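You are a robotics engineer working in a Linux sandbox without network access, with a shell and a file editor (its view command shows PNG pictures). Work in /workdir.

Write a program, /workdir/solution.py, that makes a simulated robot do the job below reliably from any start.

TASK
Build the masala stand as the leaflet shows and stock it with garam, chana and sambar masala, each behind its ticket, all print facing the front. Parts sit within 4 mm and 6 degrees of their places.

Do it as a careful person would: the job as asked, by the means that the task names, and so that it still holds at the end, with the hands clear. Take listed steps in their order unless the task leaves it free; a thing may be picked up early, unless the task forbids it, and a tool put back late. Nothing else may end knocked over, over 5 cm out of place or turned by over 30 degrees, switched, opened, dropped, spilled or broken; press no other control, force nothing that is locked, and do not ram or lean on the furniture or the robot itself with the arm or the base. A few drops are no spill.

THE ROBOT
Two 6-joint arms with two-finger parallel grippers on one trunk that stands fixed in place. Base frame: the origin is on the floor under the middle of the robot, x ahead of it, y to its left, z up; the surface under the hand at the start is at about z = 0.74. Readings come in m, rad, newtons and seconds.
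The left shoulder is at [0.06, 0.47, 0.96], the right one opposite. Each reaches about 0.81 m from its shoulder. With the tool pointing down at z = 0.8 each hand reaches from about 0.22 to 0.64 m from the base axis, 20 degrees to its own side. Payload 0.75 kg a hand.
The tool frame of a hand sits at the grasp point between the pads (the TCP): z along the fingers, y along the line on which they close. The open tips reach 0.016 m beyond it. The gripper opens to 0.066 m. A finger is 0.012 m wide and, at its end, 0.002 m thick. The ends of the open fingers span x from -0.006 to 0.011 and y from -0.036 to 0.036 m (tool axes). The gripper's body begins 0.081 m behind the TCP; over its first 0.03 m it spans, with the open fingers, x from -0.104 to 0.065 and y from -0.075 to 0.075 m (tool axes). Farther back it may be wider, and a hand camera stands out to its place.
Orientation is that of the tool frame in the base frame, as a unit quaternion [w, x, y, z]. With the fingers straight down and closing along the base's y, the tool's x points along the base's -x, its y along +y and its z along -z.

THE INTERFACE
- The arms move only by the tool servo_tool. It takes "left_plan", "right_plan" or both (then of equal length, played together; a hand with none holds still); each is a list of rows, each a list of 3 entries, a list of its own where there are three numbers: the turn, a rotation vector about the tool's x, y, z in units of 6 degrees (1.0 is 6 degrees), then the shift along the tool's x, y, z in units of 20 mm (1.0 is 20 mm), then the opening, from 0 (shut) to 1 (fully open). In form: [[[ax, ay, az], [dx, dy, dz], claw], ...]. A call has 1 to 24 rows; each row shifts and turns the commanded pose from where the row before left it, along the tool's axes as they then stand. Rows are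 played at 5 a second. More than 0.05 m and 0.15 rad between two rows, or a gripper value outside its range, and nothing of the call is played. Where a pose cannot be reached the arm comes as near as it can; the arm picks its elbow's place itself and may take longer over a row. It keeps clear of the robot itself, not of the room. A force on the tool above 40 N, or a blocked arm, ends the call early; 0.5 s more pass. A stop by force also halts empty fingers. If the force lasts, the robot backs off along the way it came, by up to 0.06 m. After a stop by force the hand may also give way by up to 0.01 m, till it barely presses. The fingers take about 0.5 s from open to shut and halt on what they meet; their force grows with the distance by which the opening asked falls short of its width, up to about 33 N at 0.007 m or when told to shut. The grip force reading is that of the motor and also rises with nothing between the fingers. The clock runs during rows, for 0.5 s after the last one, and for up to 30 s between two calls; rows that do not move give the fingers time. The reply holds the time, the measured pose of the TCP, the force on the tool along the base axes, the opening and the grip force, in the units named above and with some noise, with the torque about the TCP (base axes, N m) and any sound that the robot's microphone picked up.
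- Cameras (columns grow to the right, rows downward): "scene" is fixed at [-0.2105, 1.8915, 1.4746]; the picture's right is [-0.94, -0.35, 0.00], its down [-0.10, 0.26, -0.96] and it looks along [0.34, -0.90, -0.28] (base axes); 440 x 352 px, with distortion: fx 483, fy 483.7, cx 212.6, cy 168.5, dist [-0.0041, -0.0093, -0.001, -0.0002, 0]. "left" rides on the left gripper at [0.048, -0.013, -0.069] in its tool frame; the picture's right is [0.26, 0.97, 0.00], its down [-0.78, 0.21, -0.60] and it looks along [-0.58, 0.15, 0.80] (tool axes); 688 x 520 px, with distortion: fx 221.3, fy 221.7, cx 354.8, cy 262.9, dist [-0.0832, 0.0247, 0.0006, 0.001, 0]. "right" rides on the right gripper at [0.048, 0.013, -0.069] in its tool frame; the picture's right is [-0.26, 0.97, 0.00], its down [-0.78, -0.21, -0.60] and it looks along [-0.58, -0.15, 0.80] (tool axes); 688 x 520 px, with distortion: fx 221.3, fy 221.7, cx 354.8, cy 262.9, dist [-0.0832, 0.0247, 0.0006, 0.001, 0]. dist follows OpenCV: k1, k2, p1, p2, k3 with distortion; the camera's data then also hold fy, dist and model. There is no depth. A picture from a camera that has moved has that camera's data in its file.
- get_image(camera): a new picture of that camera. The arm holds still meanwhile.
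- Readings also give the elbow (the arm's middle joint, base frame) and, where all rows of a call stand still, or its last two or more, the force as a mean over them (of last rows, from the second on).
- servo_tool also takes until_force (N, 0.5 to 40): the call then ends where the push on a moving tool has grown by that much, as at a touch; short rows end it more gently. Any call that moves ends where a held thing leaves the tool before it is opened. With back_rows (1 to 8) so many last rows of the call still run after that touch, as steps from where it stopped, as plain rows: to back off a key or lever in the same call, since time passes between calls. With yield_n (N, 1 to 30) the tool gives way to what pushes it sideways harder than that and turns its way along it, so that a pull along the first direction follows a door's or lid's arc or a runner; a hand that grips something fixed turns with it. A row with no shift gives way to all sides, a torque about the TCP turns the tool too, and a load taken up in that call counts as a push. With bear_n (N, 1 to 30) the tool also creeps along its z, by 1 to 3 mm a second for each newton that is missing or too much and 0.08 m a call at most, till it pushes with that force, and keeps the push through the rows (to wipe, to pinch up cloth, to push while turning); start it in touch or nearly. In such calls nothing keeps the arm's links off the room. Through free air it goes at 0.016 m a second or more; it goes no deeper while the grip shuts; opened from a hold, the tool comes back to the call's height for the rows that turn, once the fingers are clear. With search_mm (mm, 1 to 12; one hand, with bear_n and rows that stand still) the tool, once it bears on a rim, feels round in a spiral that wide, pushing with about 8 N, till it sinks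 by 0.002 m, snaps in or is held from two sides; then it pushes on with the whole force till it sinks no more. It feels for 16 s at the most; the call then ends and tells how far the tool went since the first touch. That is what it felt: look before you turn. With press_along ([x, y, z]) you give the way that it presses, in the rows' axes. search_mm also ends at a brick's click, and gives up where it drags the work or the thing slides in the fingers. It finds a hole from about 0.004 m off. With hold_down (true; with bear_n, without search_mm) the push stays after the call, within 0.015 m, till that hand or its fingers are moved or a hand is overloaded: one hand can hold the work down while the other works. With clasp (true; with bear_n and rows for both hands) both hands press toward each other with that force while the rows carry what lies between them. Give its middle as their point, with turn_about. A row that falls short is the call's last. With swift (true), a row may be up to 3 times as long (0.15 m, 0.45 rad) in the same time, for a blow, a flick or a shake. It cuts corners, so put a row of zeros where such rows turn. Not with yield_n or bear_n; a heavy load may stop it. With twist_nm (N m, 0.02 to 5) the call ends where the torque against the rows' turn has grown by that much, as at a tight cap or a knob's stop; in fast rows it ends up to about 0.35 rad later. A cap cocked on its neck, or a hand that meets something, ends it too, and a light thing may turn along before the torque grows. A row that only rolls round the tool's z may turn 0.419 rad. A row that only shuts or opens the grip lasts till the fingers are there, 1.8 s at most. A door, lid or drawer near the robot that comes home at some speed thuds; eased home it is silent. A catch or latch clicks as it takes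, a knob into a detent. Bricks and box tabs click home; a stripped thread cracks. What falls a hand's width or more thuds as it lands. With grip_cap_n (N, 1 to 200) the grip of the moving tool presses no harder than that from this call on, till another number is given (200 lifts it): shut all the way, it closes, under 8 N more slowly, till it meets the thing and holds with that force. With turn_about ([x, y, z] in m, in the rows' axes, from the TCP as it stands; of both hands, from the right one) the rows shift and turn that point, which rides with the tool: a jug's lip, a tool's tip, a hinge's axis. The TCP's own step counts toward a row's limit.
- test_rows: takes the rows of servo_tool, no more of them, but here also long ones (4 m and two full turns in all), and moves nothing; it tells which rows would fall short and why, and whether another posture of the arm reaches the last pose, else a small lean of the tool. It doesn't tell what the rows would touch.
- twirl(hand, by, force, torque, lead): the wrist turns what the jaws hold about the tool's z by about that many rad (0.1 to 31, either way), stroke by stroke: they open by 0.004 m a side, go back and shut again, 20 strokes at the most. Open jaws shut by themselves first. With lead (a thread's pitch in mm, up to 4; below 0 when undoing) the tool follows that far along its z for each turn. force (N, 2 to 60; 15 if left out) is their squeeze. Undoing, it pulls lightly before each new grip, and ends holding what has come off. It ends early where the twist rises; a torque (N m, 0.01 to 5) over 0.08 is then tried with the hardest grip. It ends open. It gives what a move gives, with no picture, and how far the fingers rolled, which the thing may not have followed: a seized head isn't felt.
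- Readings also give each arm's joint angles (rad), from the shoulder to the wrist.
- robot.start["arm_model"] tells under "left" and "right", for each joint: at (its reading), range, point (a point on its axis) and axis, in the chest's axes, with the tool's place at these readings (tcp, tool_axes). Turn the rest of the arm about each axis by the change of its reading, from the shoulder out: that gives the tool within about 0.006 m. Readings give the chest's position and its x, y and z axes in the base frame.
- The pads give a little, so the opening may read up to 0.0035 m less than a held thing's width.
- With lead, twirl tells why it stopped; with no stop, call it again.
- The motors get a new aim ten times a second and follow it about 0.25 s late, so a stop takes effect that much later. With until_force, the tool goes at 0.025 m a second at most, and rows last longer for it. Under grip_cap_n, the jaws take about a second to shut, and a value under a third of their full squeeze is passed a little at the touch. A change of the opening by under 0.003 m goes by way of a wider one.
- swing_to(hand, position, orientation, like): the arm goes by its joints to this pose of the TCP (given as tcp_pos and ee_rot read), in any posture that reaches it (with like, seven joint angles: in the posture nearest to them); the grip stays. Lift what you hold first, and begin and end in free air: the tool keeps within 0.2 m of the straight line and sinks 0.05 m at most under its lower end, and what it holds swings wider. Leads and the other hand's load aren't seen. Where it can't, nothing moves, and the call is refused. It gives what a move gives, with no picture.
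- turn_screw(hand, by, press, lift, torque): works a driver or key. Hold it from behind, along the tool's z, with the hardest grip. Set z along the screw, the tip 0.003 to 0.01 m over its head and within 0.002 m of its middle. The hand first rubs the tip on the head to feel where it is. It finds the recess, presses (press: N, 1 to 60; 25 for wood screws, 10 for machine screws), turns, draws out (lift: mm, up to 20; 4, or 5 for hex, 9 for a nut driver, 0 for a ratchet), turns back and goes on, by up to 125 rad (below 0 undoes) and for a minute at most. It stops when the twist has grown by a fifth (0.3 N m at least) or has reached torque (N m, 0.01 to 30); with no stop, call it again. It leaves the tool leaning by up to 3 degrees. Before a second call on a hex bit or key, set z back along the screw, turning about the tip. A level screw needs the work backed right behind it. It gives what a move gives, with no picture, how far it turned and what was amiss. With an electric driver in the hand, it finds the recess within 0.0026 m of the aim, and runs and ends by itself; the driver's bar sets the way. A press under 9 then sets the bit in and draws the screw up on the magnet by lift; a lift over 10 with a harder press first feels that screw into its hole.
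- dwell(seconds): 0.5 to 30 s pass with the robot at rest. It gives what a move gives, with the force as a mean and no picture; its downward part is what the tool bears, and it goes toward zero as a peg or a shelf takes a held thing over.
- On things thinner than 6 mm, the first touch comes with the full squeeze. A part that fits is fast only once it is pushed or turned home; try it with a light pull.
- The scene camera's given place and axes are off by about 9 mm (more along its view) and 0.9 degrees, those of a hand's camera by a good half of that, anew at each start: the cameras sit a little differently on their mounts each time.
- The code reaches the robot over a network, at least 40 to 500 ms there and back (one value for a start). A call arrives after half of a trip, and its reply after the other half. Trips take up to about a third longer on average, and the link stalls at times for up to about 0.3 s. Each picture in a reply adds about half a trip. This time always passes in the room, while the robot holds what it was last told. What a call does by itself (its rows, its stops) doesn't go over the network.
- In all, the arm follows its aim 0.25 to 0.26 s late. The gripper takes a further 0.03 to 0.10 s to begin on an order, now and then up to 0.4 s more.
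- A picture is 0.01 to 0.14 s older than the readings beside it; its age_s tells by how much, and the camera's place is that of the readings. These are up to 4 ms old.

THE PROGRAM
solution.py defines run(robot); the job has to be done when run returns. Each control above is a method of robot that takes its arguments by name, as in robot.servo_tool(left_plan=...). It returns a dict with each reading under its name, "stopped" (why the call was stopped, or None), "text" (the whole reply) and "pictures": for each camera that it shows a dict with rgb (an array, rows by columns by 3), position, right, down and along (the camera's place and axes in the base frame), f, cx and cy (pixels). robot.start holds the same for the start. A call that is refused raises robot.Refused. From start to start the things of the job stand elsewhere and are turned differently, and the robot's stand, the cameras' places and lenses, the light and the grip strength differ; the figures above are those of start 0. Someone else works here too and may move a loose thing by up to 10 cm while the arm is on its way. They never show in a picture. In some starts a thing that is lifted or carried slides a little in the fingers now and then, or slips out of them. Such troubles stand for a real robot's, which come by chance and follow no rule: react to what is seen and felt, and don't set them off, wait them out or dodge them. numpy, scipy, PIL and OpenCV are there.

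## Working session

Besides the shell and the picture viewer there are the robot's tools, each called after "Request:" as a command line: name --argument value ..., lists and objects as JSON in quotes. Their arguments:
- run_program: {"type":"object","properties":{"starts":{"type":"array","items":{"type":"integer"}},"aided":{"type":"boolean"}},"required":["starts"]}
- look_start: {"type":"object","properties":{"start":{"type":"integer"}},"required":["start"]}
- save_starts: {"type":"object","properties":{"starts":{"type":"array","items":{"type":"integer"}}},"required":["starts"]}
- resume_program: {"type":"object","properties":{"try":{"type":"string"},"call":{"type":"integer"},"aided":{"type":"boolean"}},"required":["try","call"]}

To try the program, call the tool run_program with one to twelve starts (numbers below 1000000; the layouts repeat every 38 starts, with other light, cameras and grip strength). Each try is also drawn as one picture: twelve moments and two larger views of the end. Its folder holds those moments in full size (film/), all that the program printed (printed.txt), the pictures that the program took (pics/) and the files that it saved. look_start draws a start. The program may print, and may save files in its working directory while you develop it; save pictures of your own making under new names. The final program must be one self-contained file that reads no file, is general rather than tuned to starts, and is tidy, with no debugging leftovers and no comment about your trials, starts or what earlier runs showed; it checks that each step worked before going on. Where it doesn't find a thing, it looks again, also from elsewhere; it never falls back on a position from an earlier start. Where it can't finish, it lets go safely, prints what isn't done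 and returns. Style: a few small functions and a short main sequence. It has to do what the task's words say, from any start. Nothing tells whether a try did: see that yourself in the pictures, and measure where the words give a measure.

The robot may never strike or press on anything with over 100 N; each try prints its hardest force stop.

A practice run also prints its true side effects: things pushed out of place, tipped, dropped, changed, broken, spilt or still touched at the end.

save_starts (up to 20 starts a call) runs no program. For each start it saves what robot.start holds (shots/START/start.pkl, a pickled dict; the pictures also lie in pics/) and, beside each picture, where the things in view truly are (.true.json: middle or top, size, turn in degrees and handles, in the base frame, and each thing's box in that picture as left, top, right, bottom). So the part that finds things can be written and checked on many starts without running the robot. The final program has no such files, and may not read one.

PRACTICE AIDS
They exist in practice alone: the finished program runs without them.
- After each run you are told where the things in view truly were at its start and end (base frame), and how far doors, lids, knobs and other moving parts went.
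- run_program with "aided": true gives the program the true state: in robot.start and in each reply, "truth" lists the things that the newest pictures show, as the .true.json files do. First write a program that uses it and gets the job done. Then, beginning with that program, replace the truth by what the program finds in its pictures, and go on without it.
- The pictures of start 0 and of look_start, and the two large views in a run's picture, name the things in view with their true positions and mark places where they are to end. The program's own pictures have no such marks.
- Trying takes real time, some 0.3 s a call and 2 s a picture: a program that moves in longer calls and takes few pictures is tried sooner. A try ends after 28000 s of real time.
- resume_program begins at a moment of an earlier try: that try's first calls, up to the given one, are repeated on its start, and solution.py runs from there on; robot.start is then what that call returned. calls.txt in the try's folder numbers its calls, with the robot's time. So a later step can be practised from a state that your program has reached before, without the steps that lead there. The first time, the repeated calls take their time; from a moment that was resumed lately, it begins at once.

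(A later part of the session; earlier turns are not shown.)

```bash
cd /workdir; cat src/i_plan.py src/j_stand.py
```

```text
# ---------------------------------------------------------------- choosing grasps

PAD = shift(0.003, 0, 0.010)
BACK_OFF = shift(z=-0.05)
# Where on its broad face a part may be pinched (x and z in mm), and what speaks against that point.
PINCHES = {BOX: [(0, 95, 0), (-22, 95, 0.2), (22, 95, 0.2), (-25, 60, 0.6), (25, 60, 0.6), (-22, 15, 1), (22, 15, 1), (0, 102, 1)],
           DIVIDER: [(62, 97, 0.1), (35, 86, 0), (5, 75, 0.6), (-35, 60, 1.2), (70, 50, 1.5), (-70, 30, 2), (0, 15, 1)],
           TICKET: [(0, 32, 0), (-16, 32, 0.6), (16, 32, 0.6), (-19, 12, 1), (19, 12, 1)],
           POST: [(0, 172, 0), (0, 140, 0.3), (0, 90, 0.8), (-3, 110, 1.5), (3, 110, 1.5)],
           RAIL: [(0, 16, 0), (-20, 16, 0.8), (20, 16, 0.8), (-45, 16, 2.5), (45, 16, 2.5), (0, 6, 1)],
           SIGN: [(0, 54, 0), (-20, 54, 1), (20, 54, 1), (0, 16, 1)]}
# Where a part that lies on a broad face may be pinched by its edges (x and z in mm), and whether across its height.
EDGE_PINCHES = {TICKET: [(0, 14, 0), (0, 28, 0), (-16, 21, 1), (16, 21, 1)], RAIL: [(-45, 10, 1), (45, 10, 1), (-20, 10, 1), (20, 10, 1)]}
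TILTS = (0, 10, 20, 28, 35, 40, 45, 52, 60, 75, 90, 110, 135, 160)
# How far the fingers open beyond a part, how much of that has to be free (mm), and what speaks against so little.
OPENINGS = ((24, 24, 0), (12, 12, 0.3), (10, 0, 5))
MEETINGS = np.array([planar(x, y, yaw * DEG, z) @ turn(1, lean * DEG) for x in (0.28, 0.38) for y in (-0.12, 0, 0.12)
                     for z in (1.08, 1.16) for yaw in range(0, 360, 30) for lean in (0, -30, 30)])
LEAN_COST = 2 * np.abs(MEETINGS[:, 2, 0])
HANDOVER_COST, BLOCKER_COST = 3, 8

Access = collections.namedtuple("Access", "cost opening blockers")
Plan = collections.namedtuple("Plan", "cost thing source chain target tools blockers")
Swing = collections.namedtuple("Swing", "cost thing hand grasp way tools blockers")


def cheapest(options):
    return min(options, key=lambda option: option[0])


def pinch(x, z, tilt, flip):
    """The tool's pose on a part, with the pads at this point of its broad face."""
    return shift(x * MM, 0, z * MM) @ turn(1, (180 - tilt) * DEG) @ turn(2, flip * np.pi) @ inv(PAD)


@functools.cache
def grasps_on(shape):
    """All tool poses at which the hand can hold a part, and what speaks against each."""
    part, found = Obstacles([Thing("part", shape, np.eye(4))]), []
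    tilts = {sign * tilt for tilt in TILTS for sign in (1, -1)}
    for (x, z, cost), tilt, flip, quarter in itertools.product(PINCHES[shape], sorted(tilts), (0, 1), range(1 + (shape is POST))):
        pose = turn(2, quarter * np.pi / 2) @ pinch(x, z, tilt, flip)
        inside = shape.gaps(apply(pose @ PAD, [(0, 0.8 * shape.high[1], -0.03)])).min() < 0
        if part.clear([(hand_shape(round(span(shape, pose) / MM) + 24), pose)], 0.006):
            found.append((pose, cost + abs(tilt) / 90 + inside))
    for (x, z, across), side, flip, tilt in itertools.product(EDGE_PINCHES.get(shape, []), (1, -1), (0, 2), (0, -18, 18, -32, 32)):
        tips = shift(x * MM, side * (0.006 - shape.high[1]), z * MM) @ turn(0, side * np.pi / 2) @ turn(2, (1 + across + flip) * np.pi / 2)
        found.append((tips @ turn(1, tilt * DEG) @ shift(-0.003, 0, -0.016 - 0.004 * abs(np.tan(tilt * DEG))), 4 + abs(tilt) / 20))
    return tuple(map(np.array, zip(*found)))


class Station:
    """A pose at which a part is taken up or set down. It is reached from rise above, and the part is let go at drop."""

    def __init__(self, room, thing, pose, rise=0.04, drop=0, cost=0):
        self.shape, self.pose, self.rise, self.drop, self.cost = thing.shape, pose, rise, drop, cost
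        self.obstacles = Obstacles(room.fixtures + [other for other in room.things if other is not thing])

    def strain(self, hand, grasps, spare=1.0):
        tools = self.pose @ grasps
        return hand.strain_along([tools @ BACK_OFF, tools, shift(z=self.rise) @ tools], spare) + self.cost

    def access(self, hand, grasp, loose=(), least=0.003):
        """How wide the fingers can open here, and which of the loose parts would first have to be stood aside."""
        tool, width = shift(z=1.3 * self.drop) @ self.pose @ grasp, span(self.shape, grasp)
        best = Access(np.inf, width + 0.01, [])
        for spare, free, cost in OPENINGS[1:] if self.drop else OPENINGS:
            if cost < best.cost:
                blockers = list(dict(self.obstacles.near(hand.solids_at([tool, tool @ BACK_OFF], width + free * MM), least)))
                if all(thing in loose for thing in blockers):
                    best = cheapest([best, Access(cost + BLOCKER_COST * len(blockers), width + spare * MM, blockers)])
        return best


def meeting(room, thing, holds):
    """The best pose in the air at which both hands can have the part in these grasps, or None."""
    middle = shift(*-np.mean([(grasp @ PAD)[:3, 3] for grasp in holds.values()], 0))
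    poses = MEETINGS @ middle
    costs = LEAN_COST + sum(hand.strain_along([poses @ grasp, poses @ grasp @ BACK_OFF]) for hand, grasp in holds.items())
    around = Obstacles(room.fixtures + [other for other in room.things if other is not thing])
    for k in np.argsort(costs)[:min(12, np.isfinite(costs).sum())]:
        left, right = (hand.solids_at([poses[k] @ holds[hand]], span(thing.shape, holds[hand]) + 0.024) for hand in room.hands)
        if not Obstacles([Thing("hand", *solid) for solid in left]).clear(right, 0.007):
            return None
        if around.clear([*left, *right, (thing.shape, poses[k])], 0.04):
            return poses[k]


def handover_costs(room, shape, grasps):
    """For each grasp of the left hand and each of the right one, what it costs to pass the part between them."""
    if grasps.tobytes() not in room.passes:
        poses = MEETINGS[:, None] @ np.array([shift(*-pad) for pad in (grasps @ PAD)[:, :3, 3]]) @ grasps
        left, right = (np.float32(hand.strain(poses, 1.5) + LEAN_COST[:, None] / 2) for hand in room.hands)
        costs = np.array([(row[:, None] + right).min(0) for row in left.T]) + HANDOVER_COST
        pads = np.swapaxes([apply(grasp, both_fingers(PAD[:3, 3], span(shape, grasp))) for grasp in grasps], 0, 1)
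        tips = np.min([cdist(one, other) for one in pads for other in pads], 0)
        backs = cdist(*[(grasps @ shift(z=-0.09))[:, :3, 3]] * 2)
        room.passes[grasps.tobytes()] = np.float32(np.where((tips > 0.025) & (backs > 0.125), costs + 0.2 / (backs + 0.01), np.inf))
    return room.passes[grasps.tobytes()]


def cheapest_chain(starts, passes, ends):
    """The best sequence of (hand, grasp) with up to three handovers, and its cost."""
    values = [ends]
    for _ in range(3):
        values.append(np.array([(passes + values[-1][1]).min(1), (passes.T + values[-1][0]).min(1)]))
    totals = starts + values
    count, side, k = np.unravel_index(totals.argmin(), totals.shape)
    chain = [(side, k)]
    for value in values[:count][::-1]:
        side, k = 1 - side, ((passes.T if side else passes)[k] + value[1 - side]).argmin()
        chain.append((side, k))
    return totals.min(), chain


def plan(room, thing, targets, loose=()):
    """The cheapest chain of hands and grasps that takes a part from where it is to one of the target stations."""
    grasps, own = grasps_on(thing.shape)
    held = np.zeros(len(grasps), bool)
    if thing.carrier in room.hands:
        grasps, own, held = np.r_[grasps, [thing.grasp]], np.r_[own, 0], np.r_[held, True]
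        source, starts = None, np.array([np.where(held & (thing.carrier is hand), 0, np.inf) for hand in room.hands])
    else:
        source = Station(room, thing, thing.pose)
        starts = np.array([source.strain(hand, grasps) + own / 2 for hand in room.hands])
    ends = np.array([[target.strain(hand, grasps, np.where(held, 0.4, 1)[:, None]) + own for hand in room.hands] for target in targets])
    passes, known = handover_costs(room, thing.shape, grasps) + np.float32(own[:, None] + own) / 2, {}
    while True:
        cost, chain = cheapest_chain(starts, passes, ends.min(0))
        if np.isinf(cost):
            return Plan(cost, thing, None, [], None, [], [])
        best = ends[:, chain[-1][0], chain[-1][1]].argmin()
        stops = [(source, *chain[0], starts)] * bool(source) + [(targets[best], *chain[-1], ends[best])]
        pairs = [dict(pair) for pair in zip(chain, chain[1:])]
        if fresh := [stop for stop in stops if stop[:3] not in known]:
            station, side, k, costs = fresh[0]
            known[station, side, k] = station.access(room.hands[side], grasps[k], loose, 0.001 if held[k] else 0.003)
            costs[side, k] += known[station, side, k].cost
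        elif bad := next((pair for pair in pairs if meeting(room, thing, {room.hands[i]: grasps[pair[i]] for i in pair}) is None), None):
            passes[bad[0], bad[1]] = np.inf
        else:
            return Plan(cost, thing, source, [(room.hands[side], grasps[k]) for side, k in chain], targets[best],
                        [station.pose @ grasps[k] for station, _, k, _ in stops], sum((known[stop[:3]].blockers for stop in stops), []))


@functools.cache
def swings():
    """Ways to get the open fingers slantwise around one end of a box and swing it round or draw it in: cost, grasp, and the box's way."""
    found = []
    for slant, end, side in itertools.product((15, 25, 33, 40, 46), (0, np.pi), (1, -1)):
        hook, angle, full = 12 - slant / 8, -side * slant * DEG, max(slant, 28)
        width = 2 * BOX.high[1] / np.cos(angle) + hook * MM * abs(np.tan(angle))
        corner = turn(2, end) @ shift(BOX.high[0], side * BOX.high[1]) @ turn(2, angle) @ shift(y=-side * width / 2)
        for cost, pivot, degrees, draw in ((0, -0.04, full, 0.02), (0.5, -0.04, full, 0), (1, 0, full, 0), (2, -0.04, 15, 0.06), (3, -0.04, 18, 0.015)):
            middle = turn(2, end) @ shift(pivot)
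            way = [shift(*corner[:3, 0] * draw * part) @ middle @ turn(2, -side * degrees * DEG * part) @ inv(middle) for part in np.linspace(0, 1, 5)]
            found += [(cost + slant / 8 + z / 100, corner @ pinch(6 - hook, z, -tilt, flip), np.array(way))
                      for z, tilt, flip in itertools.product((55, 75, 95), (40, 50, 56, 62, 70, 80), (0, 1))]
    return found


def plan_swing(room, box, loose=()):
    """The best swing for a box that stands too far off for a square grasp."""
    options, best = [], Swing(np.inf, box, None, None, None, [], [])
    for (cost, grasp, way), hand in itertools.product(swings(), room.hands):
        tools = box.pose @ np.array([grasp @ BACK_OFF, *(way @ grasp), way[-1] @ grasp @ BACK_OFF])
        options.append(Swing(cost + hand.strain_along(tools, 0.3), box, hand, grasp, way, tools, []))
    around = Obstacles(room.fixtures + [other for other in room.things if other is not box])
    for option in sorted(options, key=lambda option: option.cost):
        if option.cost < best.cost and Obstacles([box]).clear(option.hand.solids_at(option.tools[:2], FULL_WIDTH), 0.001):
            solids = option.hand.solids_at(option.tools, FULL_WIDTH) + [(BOX, shift(z=0.01) @ pose) for pose in box.pose @ option.way[1:]]
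            blockers = list(dict(around.near(solids, 0.003)))
            if all(thing in loose for thing in blockers):
                best = cheapest([best, option._replace(cost=option.cost + BLOCKER_COST * len(blockers), blockers=blockers)])
    return best


# ---------------------------------------------------------------- the stand, and where it can be built

class Seat:
    """The place of one part on the base (mm), and how it goes in.

    It is brought from rise above, meets the stand at depth, is held back by lead till then and let go at drop."""

    def __init__(self, name, shape, x, y, z, depth, rise, yaw=0, lead=0, drop=0, bearer=None):
        self.name, self.shape, self.bearer, self.part, self.aside = name, shape, bearer, None, 0
        self.depth, self.rise, self.lead, self.drop = np.array([depth, rise, lead, drop]) * MM
        self.local = planar(x * MM, y * MM, yaw * DEG, z * MM)

    def nearest(self, base, pose):
        return max(self.poses(base), key=lambda own: own[:3, 0] @ pose[:3, 0])

    def goal(self, base, pose):
        """Where a part that is near this pose has to go, given how the part that bears it really sits."""
        if not self.bearer:
            return self.nearest(base, pose)
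        return self.bearer.part.pose @ inv(self.bearer.nearest(base, self.bearer.part.pose)) @ self.nearest(base, pose)

    def poses(self, base):
        """The poses that fill this seat equally well."""
        ways = {RAIL: 2, POST: 4}.get(self.shape, 1)
        return [base.pose @ self.local @ turn(2, 2 * np.pi * k / ways) for k in range(ways)]

    def stations(self, room, thing):
        return [Station(room, thing, pose, self.rise, self.drop) for pose in self.poses(room.base)]

    def wrists(self):
        """Where, seen from the base, a wrist may be that holds the part over this seat."""
        x, z, _ = PINCHES[self.shape][0]
        tilt = 20 if self.shape is RAIL else 38
        tools = [turn(2, quarter * np.pi / 2 * (self.shape is POST)) @ pinch(x, z, sign * tilt, 0) for sign in (1, -1) for quarter in (0, 1)]
        return (shift(z=self.rise) @ self.local @ np.array(tools) @ shift(z=-HAND))[:, :3, 3]


def leaflet_steps():
    """The seats of each step, in the leaflet's order."""
    rail = Seat("rail", RAIL, 0, -106, 16, 12, 35, drop=7)
    posts = [Seat("post", POST, x, 105, 30, 50, 68) for x in (-115, 115)]
    return [[Seat("divider", DIVIDER, x, 2, 12, 68, 85, yaw=90, lead=-3) for x in SLOTS],
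            [rail],
            [Seat(name + " ticket", TICKET, x, -106, 24, 12, 30, bearer=rail) for name, x in LANES.items()],
            *[[Seat(name, BOX, x, y, z, depth, depth + 14) for name, x in LANES.items()]
              for y, z, depth in ((-53.5, 22, 65), (4.5, 47, 62), (62, 72, 52))],
            posts,
            [Seat("sign", SIGN, 0, 105, 195, 20, 38)]]


def foresee(room, thing, place):
    """The room as it will be when the last part of this kind is due, with the base at this place; and the stations for that part."""
    seats = [seat for step in room.steps for seat in step]
    *earlier, last = seats[:max(k for k, seat in enumerate(seats) if seat.name == thing.name) + 1]
    earlier += [seat for step in room.steps if last in step for seat in step if seat is not last]
    later = copy.copy(room)
    later.base = Thing("base", BASE, planar(*place))
    later.things = [other for other in room.things if other.name not in [seat.name for seat in [last, *earlier]] and other is not room.base]
    later.things += [later.base] + [Thing(seat.name, seat.shape, seat.local, later.base) for seat in set(earlier)]
    return later, last.stations(later, thing)


def farthest(room, seat, places):
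    """How far the nearer arm must stretch to fill a seat, with the base at each of these places (x, y, yaw)."""
    wrists = seat.wrists()
    flat = (places[:, 0] + 1j * places[:, 1])[:, None] + np.exp(1j * places[:, 2:]) * (wrists[:, 0] + 1j * wrists[:, 1])
    return np.min([np.hypot(np.abs(flat - complex(*hand.shoulder[:2])), wrists[:, 2] + TABLE - hand.shoulder[2]) for hand in room.hands], (0, 2))


def stretch_at(room, places):
    return np.max([farthest(room, seat, np.atleast_2d(places)) for step in room.steps for seat in step if not seat.part], 0)


# Walls of the base that can be pinched: x, y and z of their tops, their thickness (mm), and the way they run.
WALLS = [(x, y, z, width, 0) for x in (-112, -70, -22, 22, 70, 112) for y, z, width in ((-83, 30, 14), (-24.5, 55, 13), (33.5, 80, 13))]
WALLS += [(x, 103, 80, 38, 0) for x in (-85, -22, 22, 85)]
WALLS += [(x, y, z, 18.6, 90) for x in (-150.7, 150.7) for y, z in ((-58, 30), (2, 55), (62, 80))]
MOVABLE = {"sign": 0.003, "rail": 0.003, **dict.fromkeys(LANES, 0.012)}
EASY_REACH = 0.555


def dragged(place, grip, moves, steps=12):
    """The places that the base passes through as its grip point is drawn along each of the moves."""
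    point, yaw = complex(*place[:2]) + np.exp(1j * place[2]) * grip, np.full(len(moves), place[2])
    places = []
    for k in range(1, steps + 1):
        yaw = yaw + (np.conj(np.exp(1j * yaw) * grip) * moves / steps).imag / (0.2 ** 2 + abs(grip) ** 2)
        middle = point + moves * k / steps - np.exp(1j * yaw) * grip
        places.append(np.c_[middle.real, middle.imag, yaw])
    return np.array(places)


def base_gap(places, thing):
    """How near the base comes to a thing on the table, at each of these places."""
    low, high = thing.shape.low, thing.shape.high
    xs, ys = (np.linspace(low[k], high[k], int((high[k] - low[k]) / 0.02) + 2) for k in (0, 1))
    outline = apply(thing.pose, [(x, y, 0) for x in xs for y in ys if x in xs[[0, -1]] or y in ys[[0, -1]]])
    local = np.complex64(outline[:, 0] + 1j * outline[:, 1] - (places[..., :1] + 1j * places[..., 1:2])) * np.exp(-1j * places[..., 2:])
    return np.maximum(np.abs(local.real) - BASE.high[0], np.abs(local.imag) - BASE.high[1]).min(-1)


def rate_pulls(room, wall):
    """Rates straight pulls at one wall: for each, the stretch that is left plus its drawbacks, and the base's way."""
    here = place_of(room.base.pose)
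    moves = np.array([complex(x, y) for x in np.arange(-0.33, 0.01, 0.01) for y in np.arange(-0.1, 0.101, 0.01)])
    slant = np.abs(np.cos(np.angle(moves) - here[2] - wall[4] * DEG))
    ways = dragged(here, complex(*wall[:2]) * MM, moves)
    stretch = stretch_at(room, ways[-1])
    front = ways[-1, :, 0] - np.abs(np.c_[np.cos(ways[-1, :, 2]), np.sin(ways[-1, :, 2])]) @ BASE.high[:2]
    overhang = (room.table.pose[0, 3] + TABLE_TOP.low[0] - front).clip(0)
    costs = np.maximum(stretch, EASY_REACH) + 0.05 * stretch + 0.01 * np.abs(moves) + 0.25 * overhang + 0.002 * slant
    keep = (overhang < 0.025) & (front > 0.235) & (stretch < stretch_at(room, here) - 0.006) & ((slant < 0.7) | (wall[3] > 30))
    ways, costs = ways[:, keep], costs[keep]
    for thing in room.things:
        now = base_gap(here, thing)
        if thing is not room.base and not thing.carrier and now < 0.2:
            gaps = base_gap(ways, thing).min(0)
            crowding = np.where(gaps < min(0.006, now - 0.002), np.inf, 0.4 * (min(0.025, now) - gaps).clip(0))
            costs += np.minimum(crowding, MOVABLE.get(thing.name, np.inf))
    return costs, ways


def wall_grasps(wall):
    x, y, z, _, yaw = wall
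    seat = planar(x * MM, y * MM, yaw * DEG, z * MM)
    return np.array([seat @ pinch(0, abs(tilt) / 14 - 2, tilt, flip) for tilt in (-38, -28, -15, 0, 15, 28, 38) for flip in (0, 1)])


def choose_pull(room):
    """The pull that best brings the base within reach: hand, wall, grasp, the base's way and what is in that way; or None."""
    options = []
    for wall in WALLS:
        costs, ways = rate_pulls(room, wall)
        grasps = wall_grasps(wall)
        for k in np.argsort(costs)[:min(40, np.isfinite(costs).sum())]:
            poses = np.array([shift(z=0.05) @ room.base.pose, room.base.pose, planar(*ways[5, k]), planar(*ways[-1, k])])
            for hand in room.hands:
                strain = hand.strain_along(poses[:, None] @ grasps)
                options += [(costs[k] + 0.002 * strain[j], hand, wall, grasps[j], ways[:, k]) for j in np.flatnonzero(np.isfinite(strain))]
    for _, hand, wall, grasp, way in sorted(options, key=lambda option: option[0])[:300]:
        loose = [thing for thing in room.loose() if base_gap(way, thing).min() < min(0.008, base_gap(place_of(room.base.pose), thing) - 0.002)]
        stand = room.base.group(room.things)
        around = room.obstacles(hand, stand + loose, alone=True)
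        shape = hand_shape(2 * round(wall[3] / 2) + 20)
        if Obstacles(stand).clear([(shape, shift(z=0.004) @ room.base.pose @ grasp)], 0.0001) and \
                around.clear([(shape, pose @ grasp) for pose in [room.base.pose] + [planar(*place) for place in way]], 0.008):
            return hand, wall, grasp, way, loose


def free_spots(room, thing, zones):
    """Spots on the table where a part fits, off the zones and no two alike; and how much room it has at each."""
    low, high = thing.shape.low, thing.shape.high
    spots = np.array([planar(x, y, yaw * DEG) for x in np.arange(0.24, 0.7, 0.02) for y in np.arange(-0.8, 0.8, 0.015) for yaw in range(0, 180, 15)])
    outline = np.array([(x, y, 0, 1) for x in np.linspace(low[0], high[0], int(high[0] / 0.015) + 2) for y in (low[1], high[1])]).T
    points = np.swapaxes(spots @ outline, 1, 2)
    gaps = 0.01 + (TABLE_TOP.high[:2] - np.abs(points @ inv(room.table.pose).T)[..., :2]).min((1, 2))
    for shape, pose in [(other.shape, other.pose) for other in room.things if other is not thing and not other.carrier] + zones:
        local = (points @ inv(pose).T)[..., :2]
        gaps = np.minimum(gaps, np.maximum(local - shape.high[:2], shape.low[:2] - local).max(2).min(1))
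        spots, points, gaps = (values[gaps > 0.015] for values in (spots, points, gaps))
    merits, kept = gaps.clip(0, 0.06) - 0.02 * np.abs(spots[:, 0, 3] - 0.42), []
    while len(kept) < 200 and np.isfinite(merits).any():
        kept.append(best := merits.argmax())
        merits[(np.linalg.norm(spots[:, :2, 3] - spots[best, :2, 3], axis=1) < 0.04) & (np.abs(spots[:, :2, 0] @ spots[best, :2, 0]) > 0.9)] = -np.inf
    return np.r_[spots[kept], spots[kept] @ turn(2, np.pi)], np.tile(gaps[kept].clip(0, 0.06), 2)


def parking(room, thing, zones, place):
    """Stations on the table at which a part can wait until it is due, the base being at this place by then."""
    spots, gaps = free_spots(room, thing, zones + [(BASE, planar(*place) @ shift(y=-0.06))])
    (later, goals), here = foresee(room, thing, place), Station(room, thing, thing.pose)
    grasps = grasps_on(thing.shape)[0][grasps_on(thing.shape)[1] < 0.8]
    there, onward = [], []
    for hand in room.hands:
        strain = hand.strain(spots[:, None] @ grasps)
        there.append((strain + here.strain(hand, grasps)).min(1))
        onward.append(np.minimum(strain + np.min([goal.strain(hand, grasps) for goal in goals], 0), strain + 5).min(1))
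    costs = np.min(there, 0).clip(0, 6) + np.min(onward, 0) - 80 * gaps
    stations = []
    for k in np.argsort(costs)[:40]:
        cost = plan(later, Thing(thing.name, thing.shape, spots[k]), goals).cost
        stations.append(Station(room, thing, spots[k], cost=min(cost, 30) - 80 * gaps[k]))
        if sum(station.cost < 10 for station in stations) == 12:
            break
    if not stations:
        raise Stuck(f"there is no room to stand the {thing.name} aside")
    return stations
```

```bash
cd /workdir; cat t46.py | head -60; echo ------; cat t53.py | head -40; echo -----; cat t52.py | head -60; echo ----; cat t48.py | head -40; cat ed.py; cat tail_dev.py | head -120
```

```text
"""survey views + things of logged runs -> margins of the colour maps"""
from replay import *
def load(run):
    log=Log(run);fs=glob.glob(f'runs/{run}/[kt]*.pkl');f=min(fs,key=lambda f:int(os.path.basename(f)[1:-4]));k=int(os.path.basename(f)[1:-4])
    class U(pickle.Unpickler):
        def persistent_load(s,k): return getattr(core,k)
    room=U(open(f,'rb')).load()
    for h in room.hands: h.drift=np.eye(4)
    ns=[n for n in log.files if n<=k]
    if run=='032_start157': room.things.append(Thing('chana',BOX,planar(.343,.298,3*DEG)))
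    return log,room,[log.view(room,n) for n in ns[4:28]]
def scores(views,kind,scene):
    shape, colour, height = KINDS[kind]
    chart = cv2.morphologyEx(votes(views, colour, height, scene), cv2.MORPH_CLOSE, np.ones((7, 7) if kind in RACKED else (5, 5)))
    half = shape.high[:2]
    line = np.arange(-(size := int((np.hypot(*half) + 0.012) / CELL)), size + 1) * CELL
    score = np.zeros_like(chart)
    for angle in np.arange(0, 180, 3 if half[0] > 0.1 else 6) * DEG:
        local = np.stack(np.meshgrid(line, line, indexing="ij"), -1) @ turn(2, angle)[:2, :2]
        outside = (np.abs(local) - half).max(2)
        inner, ring = outside < 0, (outside > 0.003) & (outside < 0.012)
        score=np.maximum(score,cv2.filter2D(chart, -1, np.float32(inner / inner.sum() - 0.6 * ring / ring.sum())))
    return score
RUNS=[os.path.basename(d) for d in sorted(glob.glob('runs/03[0-9]_*')) if glob.glob(d+'/[kt]*.pkl') and os.path.exists(d+'/calls.pkl')]
if __name__=='__main__':
  for run in RUNS[int(sys.argv[1])::2]:
    try: log,room,views=load(run)
    except Exception as e: print(run,e);continue
    out=[]
    for kind in STOCK:
        T=[t for t in room.things if t.name==kind];sc=scores(views,kind,[room.base])
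        s=[sc[np.hypot(GRID_X[:,None]-t.pose[0,3],GRID_Y-t.pose[1,3])<.01].max() for t in T]
        out.append(f'{kind[:3]} {min(s)*100:.0f}/{min(tint(t,views,room.things,KINDS[kind][1]) for t in T)*100:.0f}')
    print(run[-3:],*out,*[h.white.astype(int).tolist() for h in room.hands],flush=True)
------
from t46 import *
np.set_printoptions(precision=2,suppress=True)
log,room,views=load('032_start157')
t=room.things[-1];print(pin_down(t,views,room.things,.012,[-3,0,3]))
P=apply(t.pose, block((-0.8, -0.4, 0, 0.4, 0.8), (-0.7, 0.7), (1,)) / MM * t.shape.high)
for v in views:
    m=v.visible(P,room.things)
    if m.sum()>3:
        c=np.median(sample(v.rgb,v.project(P))[m],0);print(v.arm.name,c,cv2.cvtColor(np.float32(c/v.arm.white)[None,None],cv2.COLOR_RGB2HSV)[0,0])
def best(kind,h):
    KINDS[kind]=(BOX,kind,h);sc=scores(views,kind,[room.base]);return [round(float(sc[np.hypot(GRID_X[:,None]-t.pose[0,3],GRID_Y-t.pose[1,3])<.02].max()),2) for t in room.named(kind)]
for h in(.11,.09,.07): print(h,best('chana',h),best('garam',h),best('sambar',h))
-----
from t46 import *
core.PRINTS[BOX]=(block(range(-30, 31, 6), [-19], (100, 103, 106)), block((-30,-27,27,30), [-19], (56,60,64,68)), (4,0,6))
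D=collections.defaultdict(list)
for run in [r for r in RUNS if r[-3:] not in('157','180')][int(sys.argv[1])::2]:
    log,room,views=load(run)
    for t in room.things:
        if t.shape in PRINTS and t.name!='other':
            F=[(w,(m-p)) for w,m,p in faces(t,views,room.things)]
            D[t.name]+=[(w,*d,RUNS.index(run)) for w,d in F]
pickle.dump(D,open(f'/tmp/d{sys.argv[1]}.pkl','wb'))
----
import glob,re,sys,collections,numpy as np
rows=collections.defaultdict(list)
for f in sorted(glob.glob('runs/032_*/printed.txt')):
    cur=None;name=''
    for l in open(f):
        w=l.split()
        if len(w)<2: continue
        if w[1]=='====': name=' '.join(x for x in w[2:4] if x.isalpha()).split()[-1];name='box' if name in('garam','chana','sambar') else name
        m=re.search(r'F(-?\d+),(-?\d+),(-?\d+)',l)
        if w[1]=='hover': cur=[f.split('/')[1][-3:],w[0],int(m[3]),float(w[4]),[]];new=True
        elif w[1] in('down','sweep','stuck','there') and cur and m and ' b ' in l or w[1] in('stuck','there') and cur:
            if new: rows[name].append(cur);new=False
            cur[4].append((w[1],float(w[4]),int(m[3])-cur[2],float(w[7])))
        elif w[1] in('left','TROUBLE') and cur: cur[4].append((w[1],0,0,0));cur=None
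for name in sys.argv[1:]:
    print(name)
    for s,n,F,z,st in rows[name]:
        if name=='box' and len([1 for x in st if x[0]in('sweep','stuck')])==0 and max(x[2] for x in st[:-3])<5: continue
        print(s,n,f'{z:.0f}[{F}]',*[{'down':f'{z:.0f}:{F}','sweep':f'~{z:.0f}:{F}','stuck':f'S{z:.0f}'+(f'/{p:.0f}°' if abs(p)>1.5 else ''),'there':f'T{z:.0f}'+(f'/{p:.0f}°' if abs(p)>1.5 else ''),'left':'','TROUBLE':'FAIL'}[k] for k,z,F,p in st])
import re
def sub(f,a,b,n=1):
    p='/workdir/src/'+f;s=open(p).read()
    assert s.count(a)>=1,(f,a)
    assert n==0 or s.count(a)==n,(f,a,s.count(a))
    open(p,'w').write(s.replace(a,b))
def redo(f,name,new):
    """replaces a top-level def/class"""
    p='/workdir/src/'+f;s=open(p).read()
    m=re.search(r'^(def|class) '+name+r'\b.*?(?=^\S|\Z)',s,re.S|re.M);assert m,name
    m=re.compile(r'^(def|class) '+name+r'\b[^\n]*\n(?:(?:[ \t][^\n]*)?\n)*',re.M).search(s)
    open(p,'w').write(s[:m.start()]+(new.strip('\n')+'\n\n\n' if new else '')+s[m.end():])


# ---------------------------------------------------------------- development only
import pickle, sys, time, traceback, types
np.set_printoptions(precision=1, suppress=True, linewidth=200)
LIMIT_CALLS, LIMIT_S = 1700, 6000
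class Enough(BaseException): pass
class Rec:
    def __init__(s,robot): s._r=robot;s.start=robot.start;s.Refused=robot.Refused;s.log=[('start',{},robot.start)];s.t0=time.time()
    def __getattr__(s,n):
        def call(**k):
            if len(s.log)>LIMIT_CALLS or time.time()-s.t0>LIMIT_S: raise Enough()
            r=getattr(s._r,n)(**k);s.log.append((n,k,{a:b for a,b in r.items() if a!='pictures'}))
            if r.get('stopped') or heard(r): print(len(s.log)-1,'!!',r.get('stopped'),heard(r),flush=True)
            return r
        return call
    def truth(s): return next((r['truth'] for n,k,r in s.log[::-1] if r.get('truth')),[])
    def save(s,name='calls.pkl'): pickle.dump(s.log,open(name,'wb'))
def fmt(e): return ' '.join(f'{x:.1f}' for x in e[:3]*1e3)+' | '+' '.join(f'{x:.1f}' for x in e[3:]/DEG)
def overlay(v,things):
    im=v.rgb.copy()
    for k,t in enumerate(things):
        for u in v.project(v.edge_points(t,things,6)[0]): cv2.circle(im,tuple(np.round(u*16).clip(-1e5,1e5).astype(int)),12,[(0,255,255),(0,255,0),(255,255,255),(255,0,255)][k%4],-1,cv2.LINE_AA,4)
    return im[::-1,::-1,::-1]
def watch(room,pics=True):
    n=[0];t0=time.time()
    def tell(what,views=(),hits=None,error=None,chain=None,seat=None,before=None,thing=None,fit=None,views_all=None,bias=None,**k):
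        robot=room.hands[0].robot;s=f'{len(robot.log)-1:3d} {what}'
        if what=='slid':
            if np.abs(before-thing.local).max()<1e-4: return
            s+=f' {thing.name} {fit:.2f} '+fmt(to_vector(inv(thing.pivot)@inv(before)@thing.local@thing.pivot))
        if seat:
            TRUEWORD[0]=seat.name.split()[-1];s=f'{len(robot.log)-1:3d} ==== {seat.name} {seat.local[:2,3]*1e3} t={time.time()-t0:.0f} cpu={time.process_time():.0f}';keep(room,f'k{len(robot.log)-1}')
        if views_all is not None and what!='surveyed':
            for k,view in enumerate(views_all): cv2.imwrite(f'r{len(robot.log)-1:04d}_{k}.jpg',overlay(view,room.things))
        if views: n[0]+=1;s=f'{len(robot.log)-1:3d} o{n[0]}'
        for view in views:
            if pics: cv2.imwrite(f'o{n[0]:03d}{view.arm.name[0]}.jpg',overlay(view,room.things))
            d=to_vector(inv(view.arm.true_pose(view.q))@view.arm.pose)*1e3
            s+=f' {view.arm.name[0]} d{np.linalg.norm(d[:3]):.0f}/{np.linalg.norm(d[3:]):.0f}'
        if hits: s+=' '+' '.join(f'{t.name[:4]}{"*"*(t.carrier in room.hands)}:{share(h):.2f}/{len(h)}' for t,h in hits.items() if t.carrier in room.hands or t.name=='base' and len(h)>20 or len(h)>40 and share(h)<.45)
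        if error is not None: s+=' '+fmt(error)
        if bias is not None: s+=' b '+fmt(np.r_[bias,0,0,0]).split('|')[0]
        if what=='surveyed' or what.startswith(('stretch','inspect','TROUBLE')): keep(room,f'{"t" if what[0]=="T" else "k"}{len(robot.log)-1}')
        if chain: s+=' '+' '.join(f'({(g@PAD)[0,3]*1e3:.0f},{(g@PAD)[2,3]*1e3:.0f},{np.degrees(np.arccos(-g[2,2].clip(-1,1))):.0f},cam{"up" if g[2,0]>0 else "dn"})' for h,g in chain)
        if error is not None: s+=' '+' '.join(f'{h.name[0]}:w{h.width*1e3:.1f} F'+','.join(f'{x:.0f}' for x in h.force) for h in room.hands if h.held or h.opening==0)
        if what.split()[0] in('hover','left','stuck') and robot.log[-1][2].get('truth'): s+='  TRUE '+true_rel(robot,TRUEWORD[0])
        if what.startswith('TROUBLE'): s+=' || '+' '.join(str(r['stopped'])+str(heard(r)) for _,_,r in robot.log[-3:] if r.get('stopped') or heard(r))
        print(s,flush=True)
    def safe(*a,**k):
        try: tell(*a,**k)
        except Exception: print('note failed',a,traceback.format_exc(limit=-1))
    globals()['NOTE']=safe
TRUEWORD=['divider']
def as_core():
    core=sys.modules['core']=types.ModuleType('core');core.__dict__.update(globals())
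    for v in(Thing,Room,Hand,Arm,View,Seat,Shape): v.__module__='core'
def keep(room,name):
    passes,room.passes=room.passes,{}
    saved=[(h.robot,h.reply,h.__dict__.get('view')) for h in room.hands]
    for h in room.hands: h.robot=None;h.reply=None;h.view=None
    names={id(v):k for k,v in globals().items() if isinstance(v,Shape)}
    class P(pickle.Pickler):
        def persistent_id(s,o): return names.get(id(o)) if isinstance(o,Shape) else None
    try: P(open(name+'.pkl','wb')).dump(room)
    finally:
        room.passes=passes
        for h,r in zip(room.hands,saved): h.robot,h.reply,h.view=r
def heard(r): return [l for l in r['text'].split('\n') if any(w in l for w in('went','sound','click','thud','hear','micro'))]
def true_rel(robot,name):
    T=robot.truth();b=next((t for t in T if 'stand base' in t['name']),None)
    if b is None: return 'no base in truth'
    B=inv(planar(*b['centre'][:2],b['yaw']*DEG));out=[]
    for t in T:
        p=apply(B,t['centre'])*1e3
        if name in t['name'] and abs(p[0])<170 and abs(p[1])<135: out.append(f"{t['name'].split()[-1]}({p[0]:.0f},{p[1]:.0f}) foot {t['foot_top_z'][0]*1e3-740:.0f} top {t['foot_top_z'][1]*1e3-740:.0f} yaw {(t['yaw']-b['yaw']+180)%360-180:.0f} tilt {t['tilt']}")
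    return '; '.join(out)
job=run
def run(robot):
    robot=Rec(robot);as_core();cv2.setNumThreads(1)
    globals()['NOTE']=lambda what,room=None,**k: watch(room)
    try:
        job(robot);print(len(robot.log)-1,'DONE')
    except (Exception,Enough): traceback.print_exc(file=sys.stdout)
    robot.save()
    print(' '*2500)
```

```bash
cd /workdir; cat src/f_trace.py; cat t31.py | head -150; cat devrun.py
```

```text
# ---------------------------------------------------------------- finding a part that has fallen

PART_COLOURS = {DIVIDER: ["wood"], POST: ["cream"], RAIL: ["cream"], SIGN: ["maroon", "chana"]}
QUARTER_TURNS = Rotation.create_group("O")


def colours_of(thing):
    return PART_COLOURS.get(thing.shape) or [KINDS[thing.name][1] if thing.name in KINDS else thing.name.split()[0]]


def silhouette(view, things):
    mask = np.zeros(view.free.shape, np.uint8)
    for corners in (apply(inv(view.camera) @ thing.pose, piece) for thing in things for piece in thing.shape.pieces):
        if corners[:, 2].min() > 0.02:
            cv2.fillConvexPoly(mask, cv2.convexHull(view.pixels(corners).round().astype(np.int32)), 1)
    return cv2.dilate(mask, np.ones((3, 3))) > 0


def evidence(thing, view, others):
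    """For each pixel, how far it speaks for the part being seen there, or below zero against it."""
    own = cv2.morphologyEx(np.max([view.coloured(colour) for colour in colours_of(thing)], 0), cv2.MORPH_CLOSE, np.ones((5, 5))) > 0
    alike = silhouette(view, [other for other in others if set(colours_of(other)) & set(colours_of(thing))])
    return np.float32(np.select([own & alike, own, silhouette(view, others), view.coloured("table") > 0], [0.1, 1, -0.3, -1], 0.2)) * view.free


def relief(things, hollows):
    """A map of the height of all that stands on the table, with hollows where these other things would be."""
    chart = np.full((len(GRID_X), len(GRID_Y)), TABLE, np.float32)
    pieces = sorted((apply(thing.pose, piece) for thing in things for piece in thing.shape.pieces), key=lambda piece: piece[:, 2].max())
    for piece, level in [(piece, max) for piece in pieces] + [(apply(thing.pose, thing.shape.corners), min) for thing in hollows]:
        cv2.fillConvexPoly(chart, cv2.convexHull(on_chart(piece).round().astype(np.int32)), level(piece[:, 2]))
    return cv2.erode(chart, np.ones((3, 3)))


class Search:
    """Rates many poses of a convex part at once, by its colour and its edges in the pictures. Poses are given by the part's middle."""

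    def __init__(self, thing, views, others):
        self.shape, self.middle = thing.shape, thing.shape.middle
        hull = ConvexHull(thing.shape.corners - self.middle)
        triangles = hull.points[hull.simplices]
        areas = np.linalg.norm(np.cross(triangles[:, 1] - triangles[:, 0], triangles[:, 2] - triangles[:, 0]), axis=1)
        chosen = np.searchsorted(areas.cumsum() / areas.sum(), (np.arange(160) + 0.5) / 160)
        self.skin = (np.random.dirichlet((1, 1, 1), len(chosen))[..., None] * triangles[chosen]).sum(1)
        points, ways = thing.shape.edges
        self.edges, self.ways = (values[::len(points) // 70] for values in (points - self.middle, ways))
        self.planes, self.skin_planes = hull.equations, hull.equations[chosen]
        self.borders = np.abs(self.planes[:, :3] @ self.edges.T + self.planes[:, 3:]) < 0.01 * MM
        self.feet = np.r_[hull.points, self.edges]
        self.sights = [(view, evidence(thing, view, others), view.edge_distance) for view in views]
        self.ground = relief(others, thing.homes)

    def depth(self, places, turns):
        """The shift that brings the part, from each place, to rest on what is below it."""
        feet = places[:, None] + self.feet @ turns.inv().as_matrix()
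        ground = sample(self.ground, on_chart(feet), cv2.INTER_NEAREST).clip(TABLE)
        return np.outer((ground - feet[..., 2]).max(1), (0, 0, 1))

    def merit(self, places, turns):
        back, covered, edged, count = np.float32(turns.inv().as_matrix()), 0, 0, 20
        for view, colour, distance in self.sights:
            axes, ray = back @ np.float32(view.camera[:3, :3]), np.float32(places - view.camera[:3, 3])
            project = lambda points: view.pixels(np.float32(points) @ axes + (ray @ np.float32(view.camera[:3, :3]))[:, None])
            eye = np.c_[-(back @ ray[..., None])[..., 0], np.ones(len(ray))] / np.linalg.norm(ray, axis=1, keepdims=True)
            covered += ((eye @ self.skin_planes.T).clip(0) * sample(colour, project(self.skin))).mean(1)
            pixels = project(self.edges)
            along = project(self.edges + 0.002 * self.ways) - pixels
            way = np.round(np.arctan2(along[..., 1], along[..., 0]) / np.pi * 8).astype(int) % 8
            u, v = np.moveaxis(pixels.round().astype(int).clip(0, np.subtract(colour.shape[::-1], 1)), -1, 0)
            weight = ((eye @ self.planes.T > 0) @ self.borders) * view.free[v, u] * np.linalg.norm(along, axis=2)
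            edged += (weight * (1 - np.minimum(distance[way, v, u] / 12, 1))).sum(1)
            count += weight.sum(1)
        return 4 * covered / len(self.sights) + edged / count

    def likeliest(self, poses, count=8):
        """The best poses, no two alike, that many random tries climb to from about these ones."""
        starts = np.array(poses)[np.random.randint(len(poses), size=12000)] @ shift(*self.middle)
        size = np.random.rand(len(starts), 1) ** 0.7
        places = starts[:, :3, 3] + 0.16 * size ** 2 * np.random.uniform(-1, 1, (len(starts), 3))
        turns = Rotation.from_rotvec(size * np.random.randn(len(starts), 3) * (0, 0, 0.8)) * Rotation.from_matrix(starts[:, :3, :3])
        turns[::2] = Rotation.from_rotvec(np.outer(np.random.rand(len(starts) // 2), (0, 0, 7))) * QUARTER_TURNS[np.random.randint(24, size=len(starts) // 2)]
        places += self.depth(places, turns)
        merits, levers = self.merit(places, turns), np.sqrt((self.skin ** 2).sum(1).mean() - (self.skin ** 2).mean(0)) * 2
        for k, size in enumerate(np.geomspace(0.02, 0.001, 240)):
            keep = np.argsort(-merits)[:int(400 * 0.5 ** (k / 80))]
            places, turns, merits = places[keep], turns[keep], merits[keep]
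            steps = size * np.random.randn(2, len(keep), 3) * (np.random.rand(2, len(keep), 3) < 0.4)
            new_places, new_turns = places + turns.apply(steps[0]), turns * Rotation.from_rotvec(steps[1] / levers)
            new_places += self.depth(new_places, new_turns)
            better = np.flatnonzero((new_merits := self.merit(new_places, new_turns)) > merits)
            places[better], merits[better], turns[better] = new_places[better], new_merits[better], new_turns[better]
        kept = []
        for k in np.argsort(-merits):
            pose = from_vector(np.r_[places[k], turns[k].as_rotvec()]) @ shift(*-self.middle)
            if len(kept) < count and all(mismatch(self.shape, pose, other) > 0.005 for _, other in kept):
                kept.append((merits[k], pose))
        return kept


def mismatch(shape, one, other):
    """How far the corners of a shape at one pose lie from those at another."""
    return cdist(apply(one, shape.corners), apply(other, shape.corners)).min(1).max()


def orient(thing, views, scene, last):
    """Of the ways round in which a part fills the same space, takes the one that its print and its last pose speak for."""
    middle, trials = shift(*thing.shape.middle), []
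    for pose in thing.pose @ middle @ np.array([np.eye(4)] + [turn(k, np.pi) for k in range(3) if thing.shape is not DIVIDER]) @ inv(middle):
        thing.local = pose
        printed = np.clip(facing(thing, views, scene), -1, 1) if thing.shape in PRINTS else 0
        trials.append((pose, FIXED, (pose[:3, :3] * last[:3, :3]).sum() / 4 + printed / 2))
    return best_fit(thing, views, scene, trials)


def trace(thing, views, scene):
    """Finds a part that has fallen, however it lies, and what it rests on."""
    last, others = thing.pose, [other for other in scene if other is not thing]
    search = Search(thing, views, others)
    thing.put(last, None)
    best_fit(thing, views, scene, [(pose, LOOSE, merit) for merit, pose in search.likeliest([last] + [home.pose for home in thing.homes])])
    homes = [home.pose for home in thing.homes if mismatch(thing.shape, home.pose, thing.pose) < 0.012]
    best_fit(thing, views, scene, [(thing.pose, FIXED, 0)] + [(pose, IN_RACK, 0.15) for pose in homes])
    if orient(thing, views, scene, last) < 0.45:
        thing.local = last
        return False
    sunk = search.depth(apply(thing.pose, thing.shape.middle)[None], Rotation.from_matrix(thing.pose[None, :3, :3]))[0, 2]
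    thing.local = shift(z=sunk * (-0.003 < sunk < 0.007)) @ thing.pose
    touched = sorted(Obstacles(others).near([(thing.shape, thing.pose)], 0.005), key=lambda contact: contact[1])
    if touched and bounds(thing.shape, thing.pose)[0][2] > TABLE + 0.003:
        thing.put(thing.pose, touched[0][0].lowest)
    elif thing.pose[2, 2] > 0.995:
        thing.local = planar(*place_of(thing.pose))
    return True


"""whole job on a kinematic fake: real planning and routes, no pictures"""
from dv import *
import core,sys,traceback
from fake import Fake
ROUTE=Hand.route;STOP='stop' in sys.argv
def go(s,verbose=False):
    room=planroom(s);robot=room.hands[0].robot;out=[];t0=time.time()
    pic=robot.start['pictures']
    for h in room.hands: h.view=View(h,pic[h.name],.066)
    def NOTE(what,chain=None,seat=None,**k):
        w=what.split()
        if verbose: print(what,seat and seat.name,f'{time.time()-t0:.0f}',flush=True)
        if w[0]=='plan' and not any(h.held for h in room.hands): out.append(('' if SEAT[0]==' '.join(x for x in w[2:] if x in SEAT[0].split()) else w[2]+':')+''.join(x for x in w[3:] if x!='ticket')+(f'({w[1]})' if float(w[1])>12 else ''))
        if w[0] in('TROUBLE','swung','in','gather'): out.append('['+what+']')
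        if w[0]=='stretch': out.append(w[1])
        if w[0]=='witness' and float(w[1])<1.2: out.append('w'+w[1])
        if seat:
            if seat.name!=SEAT[0] and seat.name in('rail','post','sign','divider') or SEAT[0]=='rail': out.append('|'+seat.name[0].upper())
            SEAT[0]=seat.name
    SEAT=[''];core.NOTE=NOTE
    for n in('came_along','observe','check_place','find_again','second_guess'): setattr(core,n,lambda *a,**k:None)
    def follow(h,path,free=True,**k):
        assert all(np.isfinite(q).all() for q in path)
        h.q=path[-1];h.order=h.forward(h.q)
    Hand.follow=follow
    def route(h,goal,obs):
        try:
            t=time.time();r=ROUTE(h,goal,obs)
            if time.time()-t>2.5: out.append(f'<{time.time()-t:.0f}s,{len(r)}>')
            return r
        except Trouble:
            load=h.held and (h.held.shape,h.held.local)
            nr=lambda q:{t.name:round(g*1e3) for t,g in sorted(obs.near(h.solids(q,h.width,load),.025),key=lambda x:-x[1])}
            if len(SEEN)<3: SEEN.append(1);print('  noway',SEAT[0],[f.name for f in traceback.extract_stack()[-6:-1]],h.name,h.held and h.held.name,(h.pose[:3,3]).round(2).tolist(),h.q.round(2).tolist(),nr(h.q),'->',h.true_pose(goal)[:3,3].round(2).tolist(),goal.round(2).tolist(),nr(goal),'other',room.other(h).pose[:3,3].round(2).tolist(),flush=True)
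            if STOP: raise KeyError
            raise
    Hand.route=route;SEEN=[]
    def grip(h,o,sq=0): h.opening=min(o,.066);h.width=h.opening or .02
    Hand.grip=grip
    def take(h,t,sq):
        h.width=span(t.shape,inv(t.pose)@h.pose)
        t.put(t.pose,h);h.held=t
    core.take=take
    core.check_seated=lambda room,seat,t:t.put(seat.goal(room.base,t.pose),room.base)
    try:
        prepare(room);build(room);withdraw(room)
    except (Trouble,Stuck,KeyError) as e: out.append('FAILED')
    print(s,*[k+(f'x{n}' if (n:=len(list(g)))>1 and k[0]=='[' else (' '+k)*(n-1)) for k,g in itertools.groupby(out)],f'{time.time()-t0:.0f}s',flush=True)
    return room
if __name__=='__main__':
    for s in [a for a in sys.argv[1:] if a!='stop']:
        try: go(int(s.strip('v')),'v' in s)
        except Exception: traceback.print_exc(limit=-2);break
"""dev wrapper: records every call, so that runs can be replayed offline"""
import pickle,time,numpy as np,traceback
np.set_printoptions(precision=1,suppress=True,linewidth=200)
class Rec:
    def __init__(s,robot): s._r=robot;s.start=robot.start;s.Refused=robot.Refused;s.log=[('start',{},robot.start)]
    def __getattr__(s,n):
        def call(**k):
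            r=getattr(s._r,n)(**k);s.log.append((n,k,{a:b for a,b in r.items() if a!='pictures'}))
            if r.get('stopped') or heard(r): print(len(s.log)-1,'!!',r.get('stopped'),heard(r),flush=True)
            return r
        return call
    def truth(s): return next(r['truth'] for n,k,r in s.log[::-1] if r.get('truth'))
    def save(s,name='calls.pkl'): pickle.dump(s.log,open(name,'wb'))
def dump(room,name,**more):
    rs=[h.robot for h in room.hands]
    for h in room.hands: h.robot=None
    for v in more.get('views',[]):
        for k in('edge_distance','hsv','smooth'): v.__dict__.pop(k,None)
    pickle.dump(dict(room=room,**more),open(name,'wb'))
    for h,r in zip(room.hands,rs): h.robot=r
def against(room,truth):
    """errors against truth after removing the planar gauge"""
    P=np.array([t['centre'][:2] for t in truth]);A=np.array([t.pose[:2,3] for t in room.things]);Q=A[np.linalg.norm(P[:,None]-A,axis=2).argmin(1)]
    p,q=P-P.mean(0),Q-Q.mean(0);a=np.arctan2((q[:,0]*p[:,1]-q[:,1]*p[:,0]).sum(),(p*q).sum());R=np.array([[np.cos(a),-np.sin(a)],[np.sin(a),np.cos(a)]])
    return 'gauge %s %.1f mrad, worst %.1f mm'%((P.mean(0)-Q.mean(0))*1e3,a*1e3,np.linalg.norm(q@R.T-p,axis=1).max()*1e3)
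def load(path,robot):
    d=pickle.load(open('/workdir/runs/'+path,'rb'))
    for h in d['room'].hands: h.robot=robot
    return d
import core,cv2,os
from core import MM,DEG
def fmt(e): return ' '.join(f'{x:.1f}' for x in e[:3]*1e3)+' | '+' '.join(f'{x:.1f}' for x in e[3:]/DEG)
def watch(room,pics=True):
    """prints notes, saves overlays"""
    import dv;n=[0];t0=time.time();known=[]
    def NOTE(what,views=(),hits=None,error=None,chain=None,seat=None,before=None,thing=None,fit=None,views_all=None,bias=None,**k):
        robot=room.hands[0].robot;s=f'{len(robot.log)-1:3d} {what}'
        if what=='slid':
            if np.abs(before-thing.local).max()<1e-4: return
            s+=f' {thing.name} {fit:.2f} '+fmt(core.to_vector(core.inv(thing.pivot)@core.inv(before)@thing.local@thing.pivot))
        if seat:
            TRUEWORD[0]=seat.name.split()[-1];s=f'{len(robot.log)-1:3d} ==== {seat.name} {seat.local[:2,3]*1e3} t={time.time()-t0:.0f}';keep(room,f'k{len(robot.log)-1}')
        if views_all is not None and what!='surveyed':
            for k,view in enumerate(views_all): cv2.imwrite(f'r{len(robot.log)-1:04d}_{k}.jpg',dv.overlay(view,room.things,1,False,6)[::-1,::-1,::-1])
        if views: n[0]+=1;s=f'{len(robot.log)-1:3d} o{n[0]}'
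        for view in views:
            if pics: cv2.imwrite(f'o{n[0]:03d}{view.arm.name[0]}.jpg',dv.overlay(view,room.things,1,False,6)[::-1,::-1,::-1])
            d=core.to_vector(core.inv(view.arm.true_pose(view.q))@view.arm.pose)*1e3
            s+=f' {view.arm.name[0]} d{np.linalg.norm(d[:3]):.0f}/{np.linalg.norm(d[3:]):.0f}'
        if hits: s+=' '+' '.join(f'{t.name[:4]}{"*"*(t.carrier in room.hands)}:{core.share(h):.2f}/{len(h)}' for t,h in hits.items() if t.carrier in room.hands or t.name=='base' and len(h)>20 or len(h)>40 and core.share(h)<.45)
        if error is not None: s+=' '+fmt(error)
        if bias is not None: s+=' b '+fmt(np.r_[bias,0,0,0]).split('|')[0]
        if what=='surveyed' or what.startswith('stretch'): keep(room,f'k{len(robot.log)-1}')
        if chain: s+=' '+' '.join(f'({(g@core.PAD)[0,3]*1e3:.0f},{(g@core.PAD)[2,3]*1e3:.0f},{np.degrees(np.arccos(-g[2,2])):.0f},cam{"up" if g[2,0]>0 else "dn"})' for h,g in chain)
        if error is not None: s+=' '+' '.join(f'{h.name[0]}:w{h.width*1e3:.1f} F'+','.join(f'{x:.0f}' for x in h.force) for h in room.hands if h.held or h.opening==0)
        if what.split()[0] in('hover','left','stuck') and robot.log[-1][2].get('truth'): s+='  TRUE '+true_rel(robot,TRUEWORD[0])
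        if what.startswith('TROUBLE'): s+=' || '+' '.join(str(r['stopped'])+str(heard(r)) for _,_,r in robot.log[-3:] if r.get('stopped') or heard(r))
        print(s,flush=True)
    core.NOTE=NOTE
TRUEWORD=['divider']
def resume_survey(s,robot):
    import dv;d=dv.redone.__wrapped__(s) if hasattr(dv.redone,'__wrapped__') else dv.redone(s);room=d['room'];dv.furnish(room,s)
    for h in room.hands: h.robot=robot;h.drift=np.eye(4)
    return room
def keep(room,name):
    passes,room.passes=room.passes,{}
    saved=[(h.robot,h.reply,h.view) for h in room.hands]
    for h in room.hands:
        h.robot=None;h.reply=None;h.view=None
    names={id(v):k for k,v in vars(core).items() if isinstance(v,core.Shape)}
    class P(pickle.Pickler):
        def persistent_id(s,o): return names.get(id(o)) if isinstance(o,core.Shape) else None
    P(open(name+'.pkl','wb')).dump(room);room.passes=passes
    for h,r in zip(room.hands,saved): h.robot,h.reply,h.view=r
def fetch(path,robot):
    class U(pickle.Unpickler):
        def persistent_load(s,k): return getattr(core,k)
    room=U(open('/workdir/runs/'+path+'.pkl','rb')).load()
    for h in room.hands: h.robot=robot
    for t in room.things: t.__dict__.setdefault('homes',[])
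    for st in room.steps:
        for seat in st: seat.__dict__.setdefault('aside',0)
    return room
def heard(r): return [l for l in r['text'].split('\n') if any(w in l for w in('went','sound','click','thud','hear','micro'))]
def true_rel(robot,name,near=None):
    """true poses of things with this word in their name, in the true base's frame (mm)"""
    T=robot.truth();b=next((t for t in T if 'stand base' in t['name']),None)
    if b is None: return 'no base in truth'
    B=core.inv(core.planar(*b['centre'][:2],b['yaw']*DEG));out=[]
    for t in T:
        p=core.apply(B,t['centre'])*1e3
        if name in t['name'] and abs(p[0])<170 and abs(p[1])<135: out.append(f"{t['name'].split()[-1]}({p[0]:.0f},{p[1]:.0f}) foot {t['foot_top_z'][0]*1e3-740:.0f} top {t['foot_top_z'][1]*1e3-740:.0f} yaw {(t['yaw']-b['yaw']+180)%360-180:.0f} tilt {t['tilt']}")
    return '; '.join(out)
```

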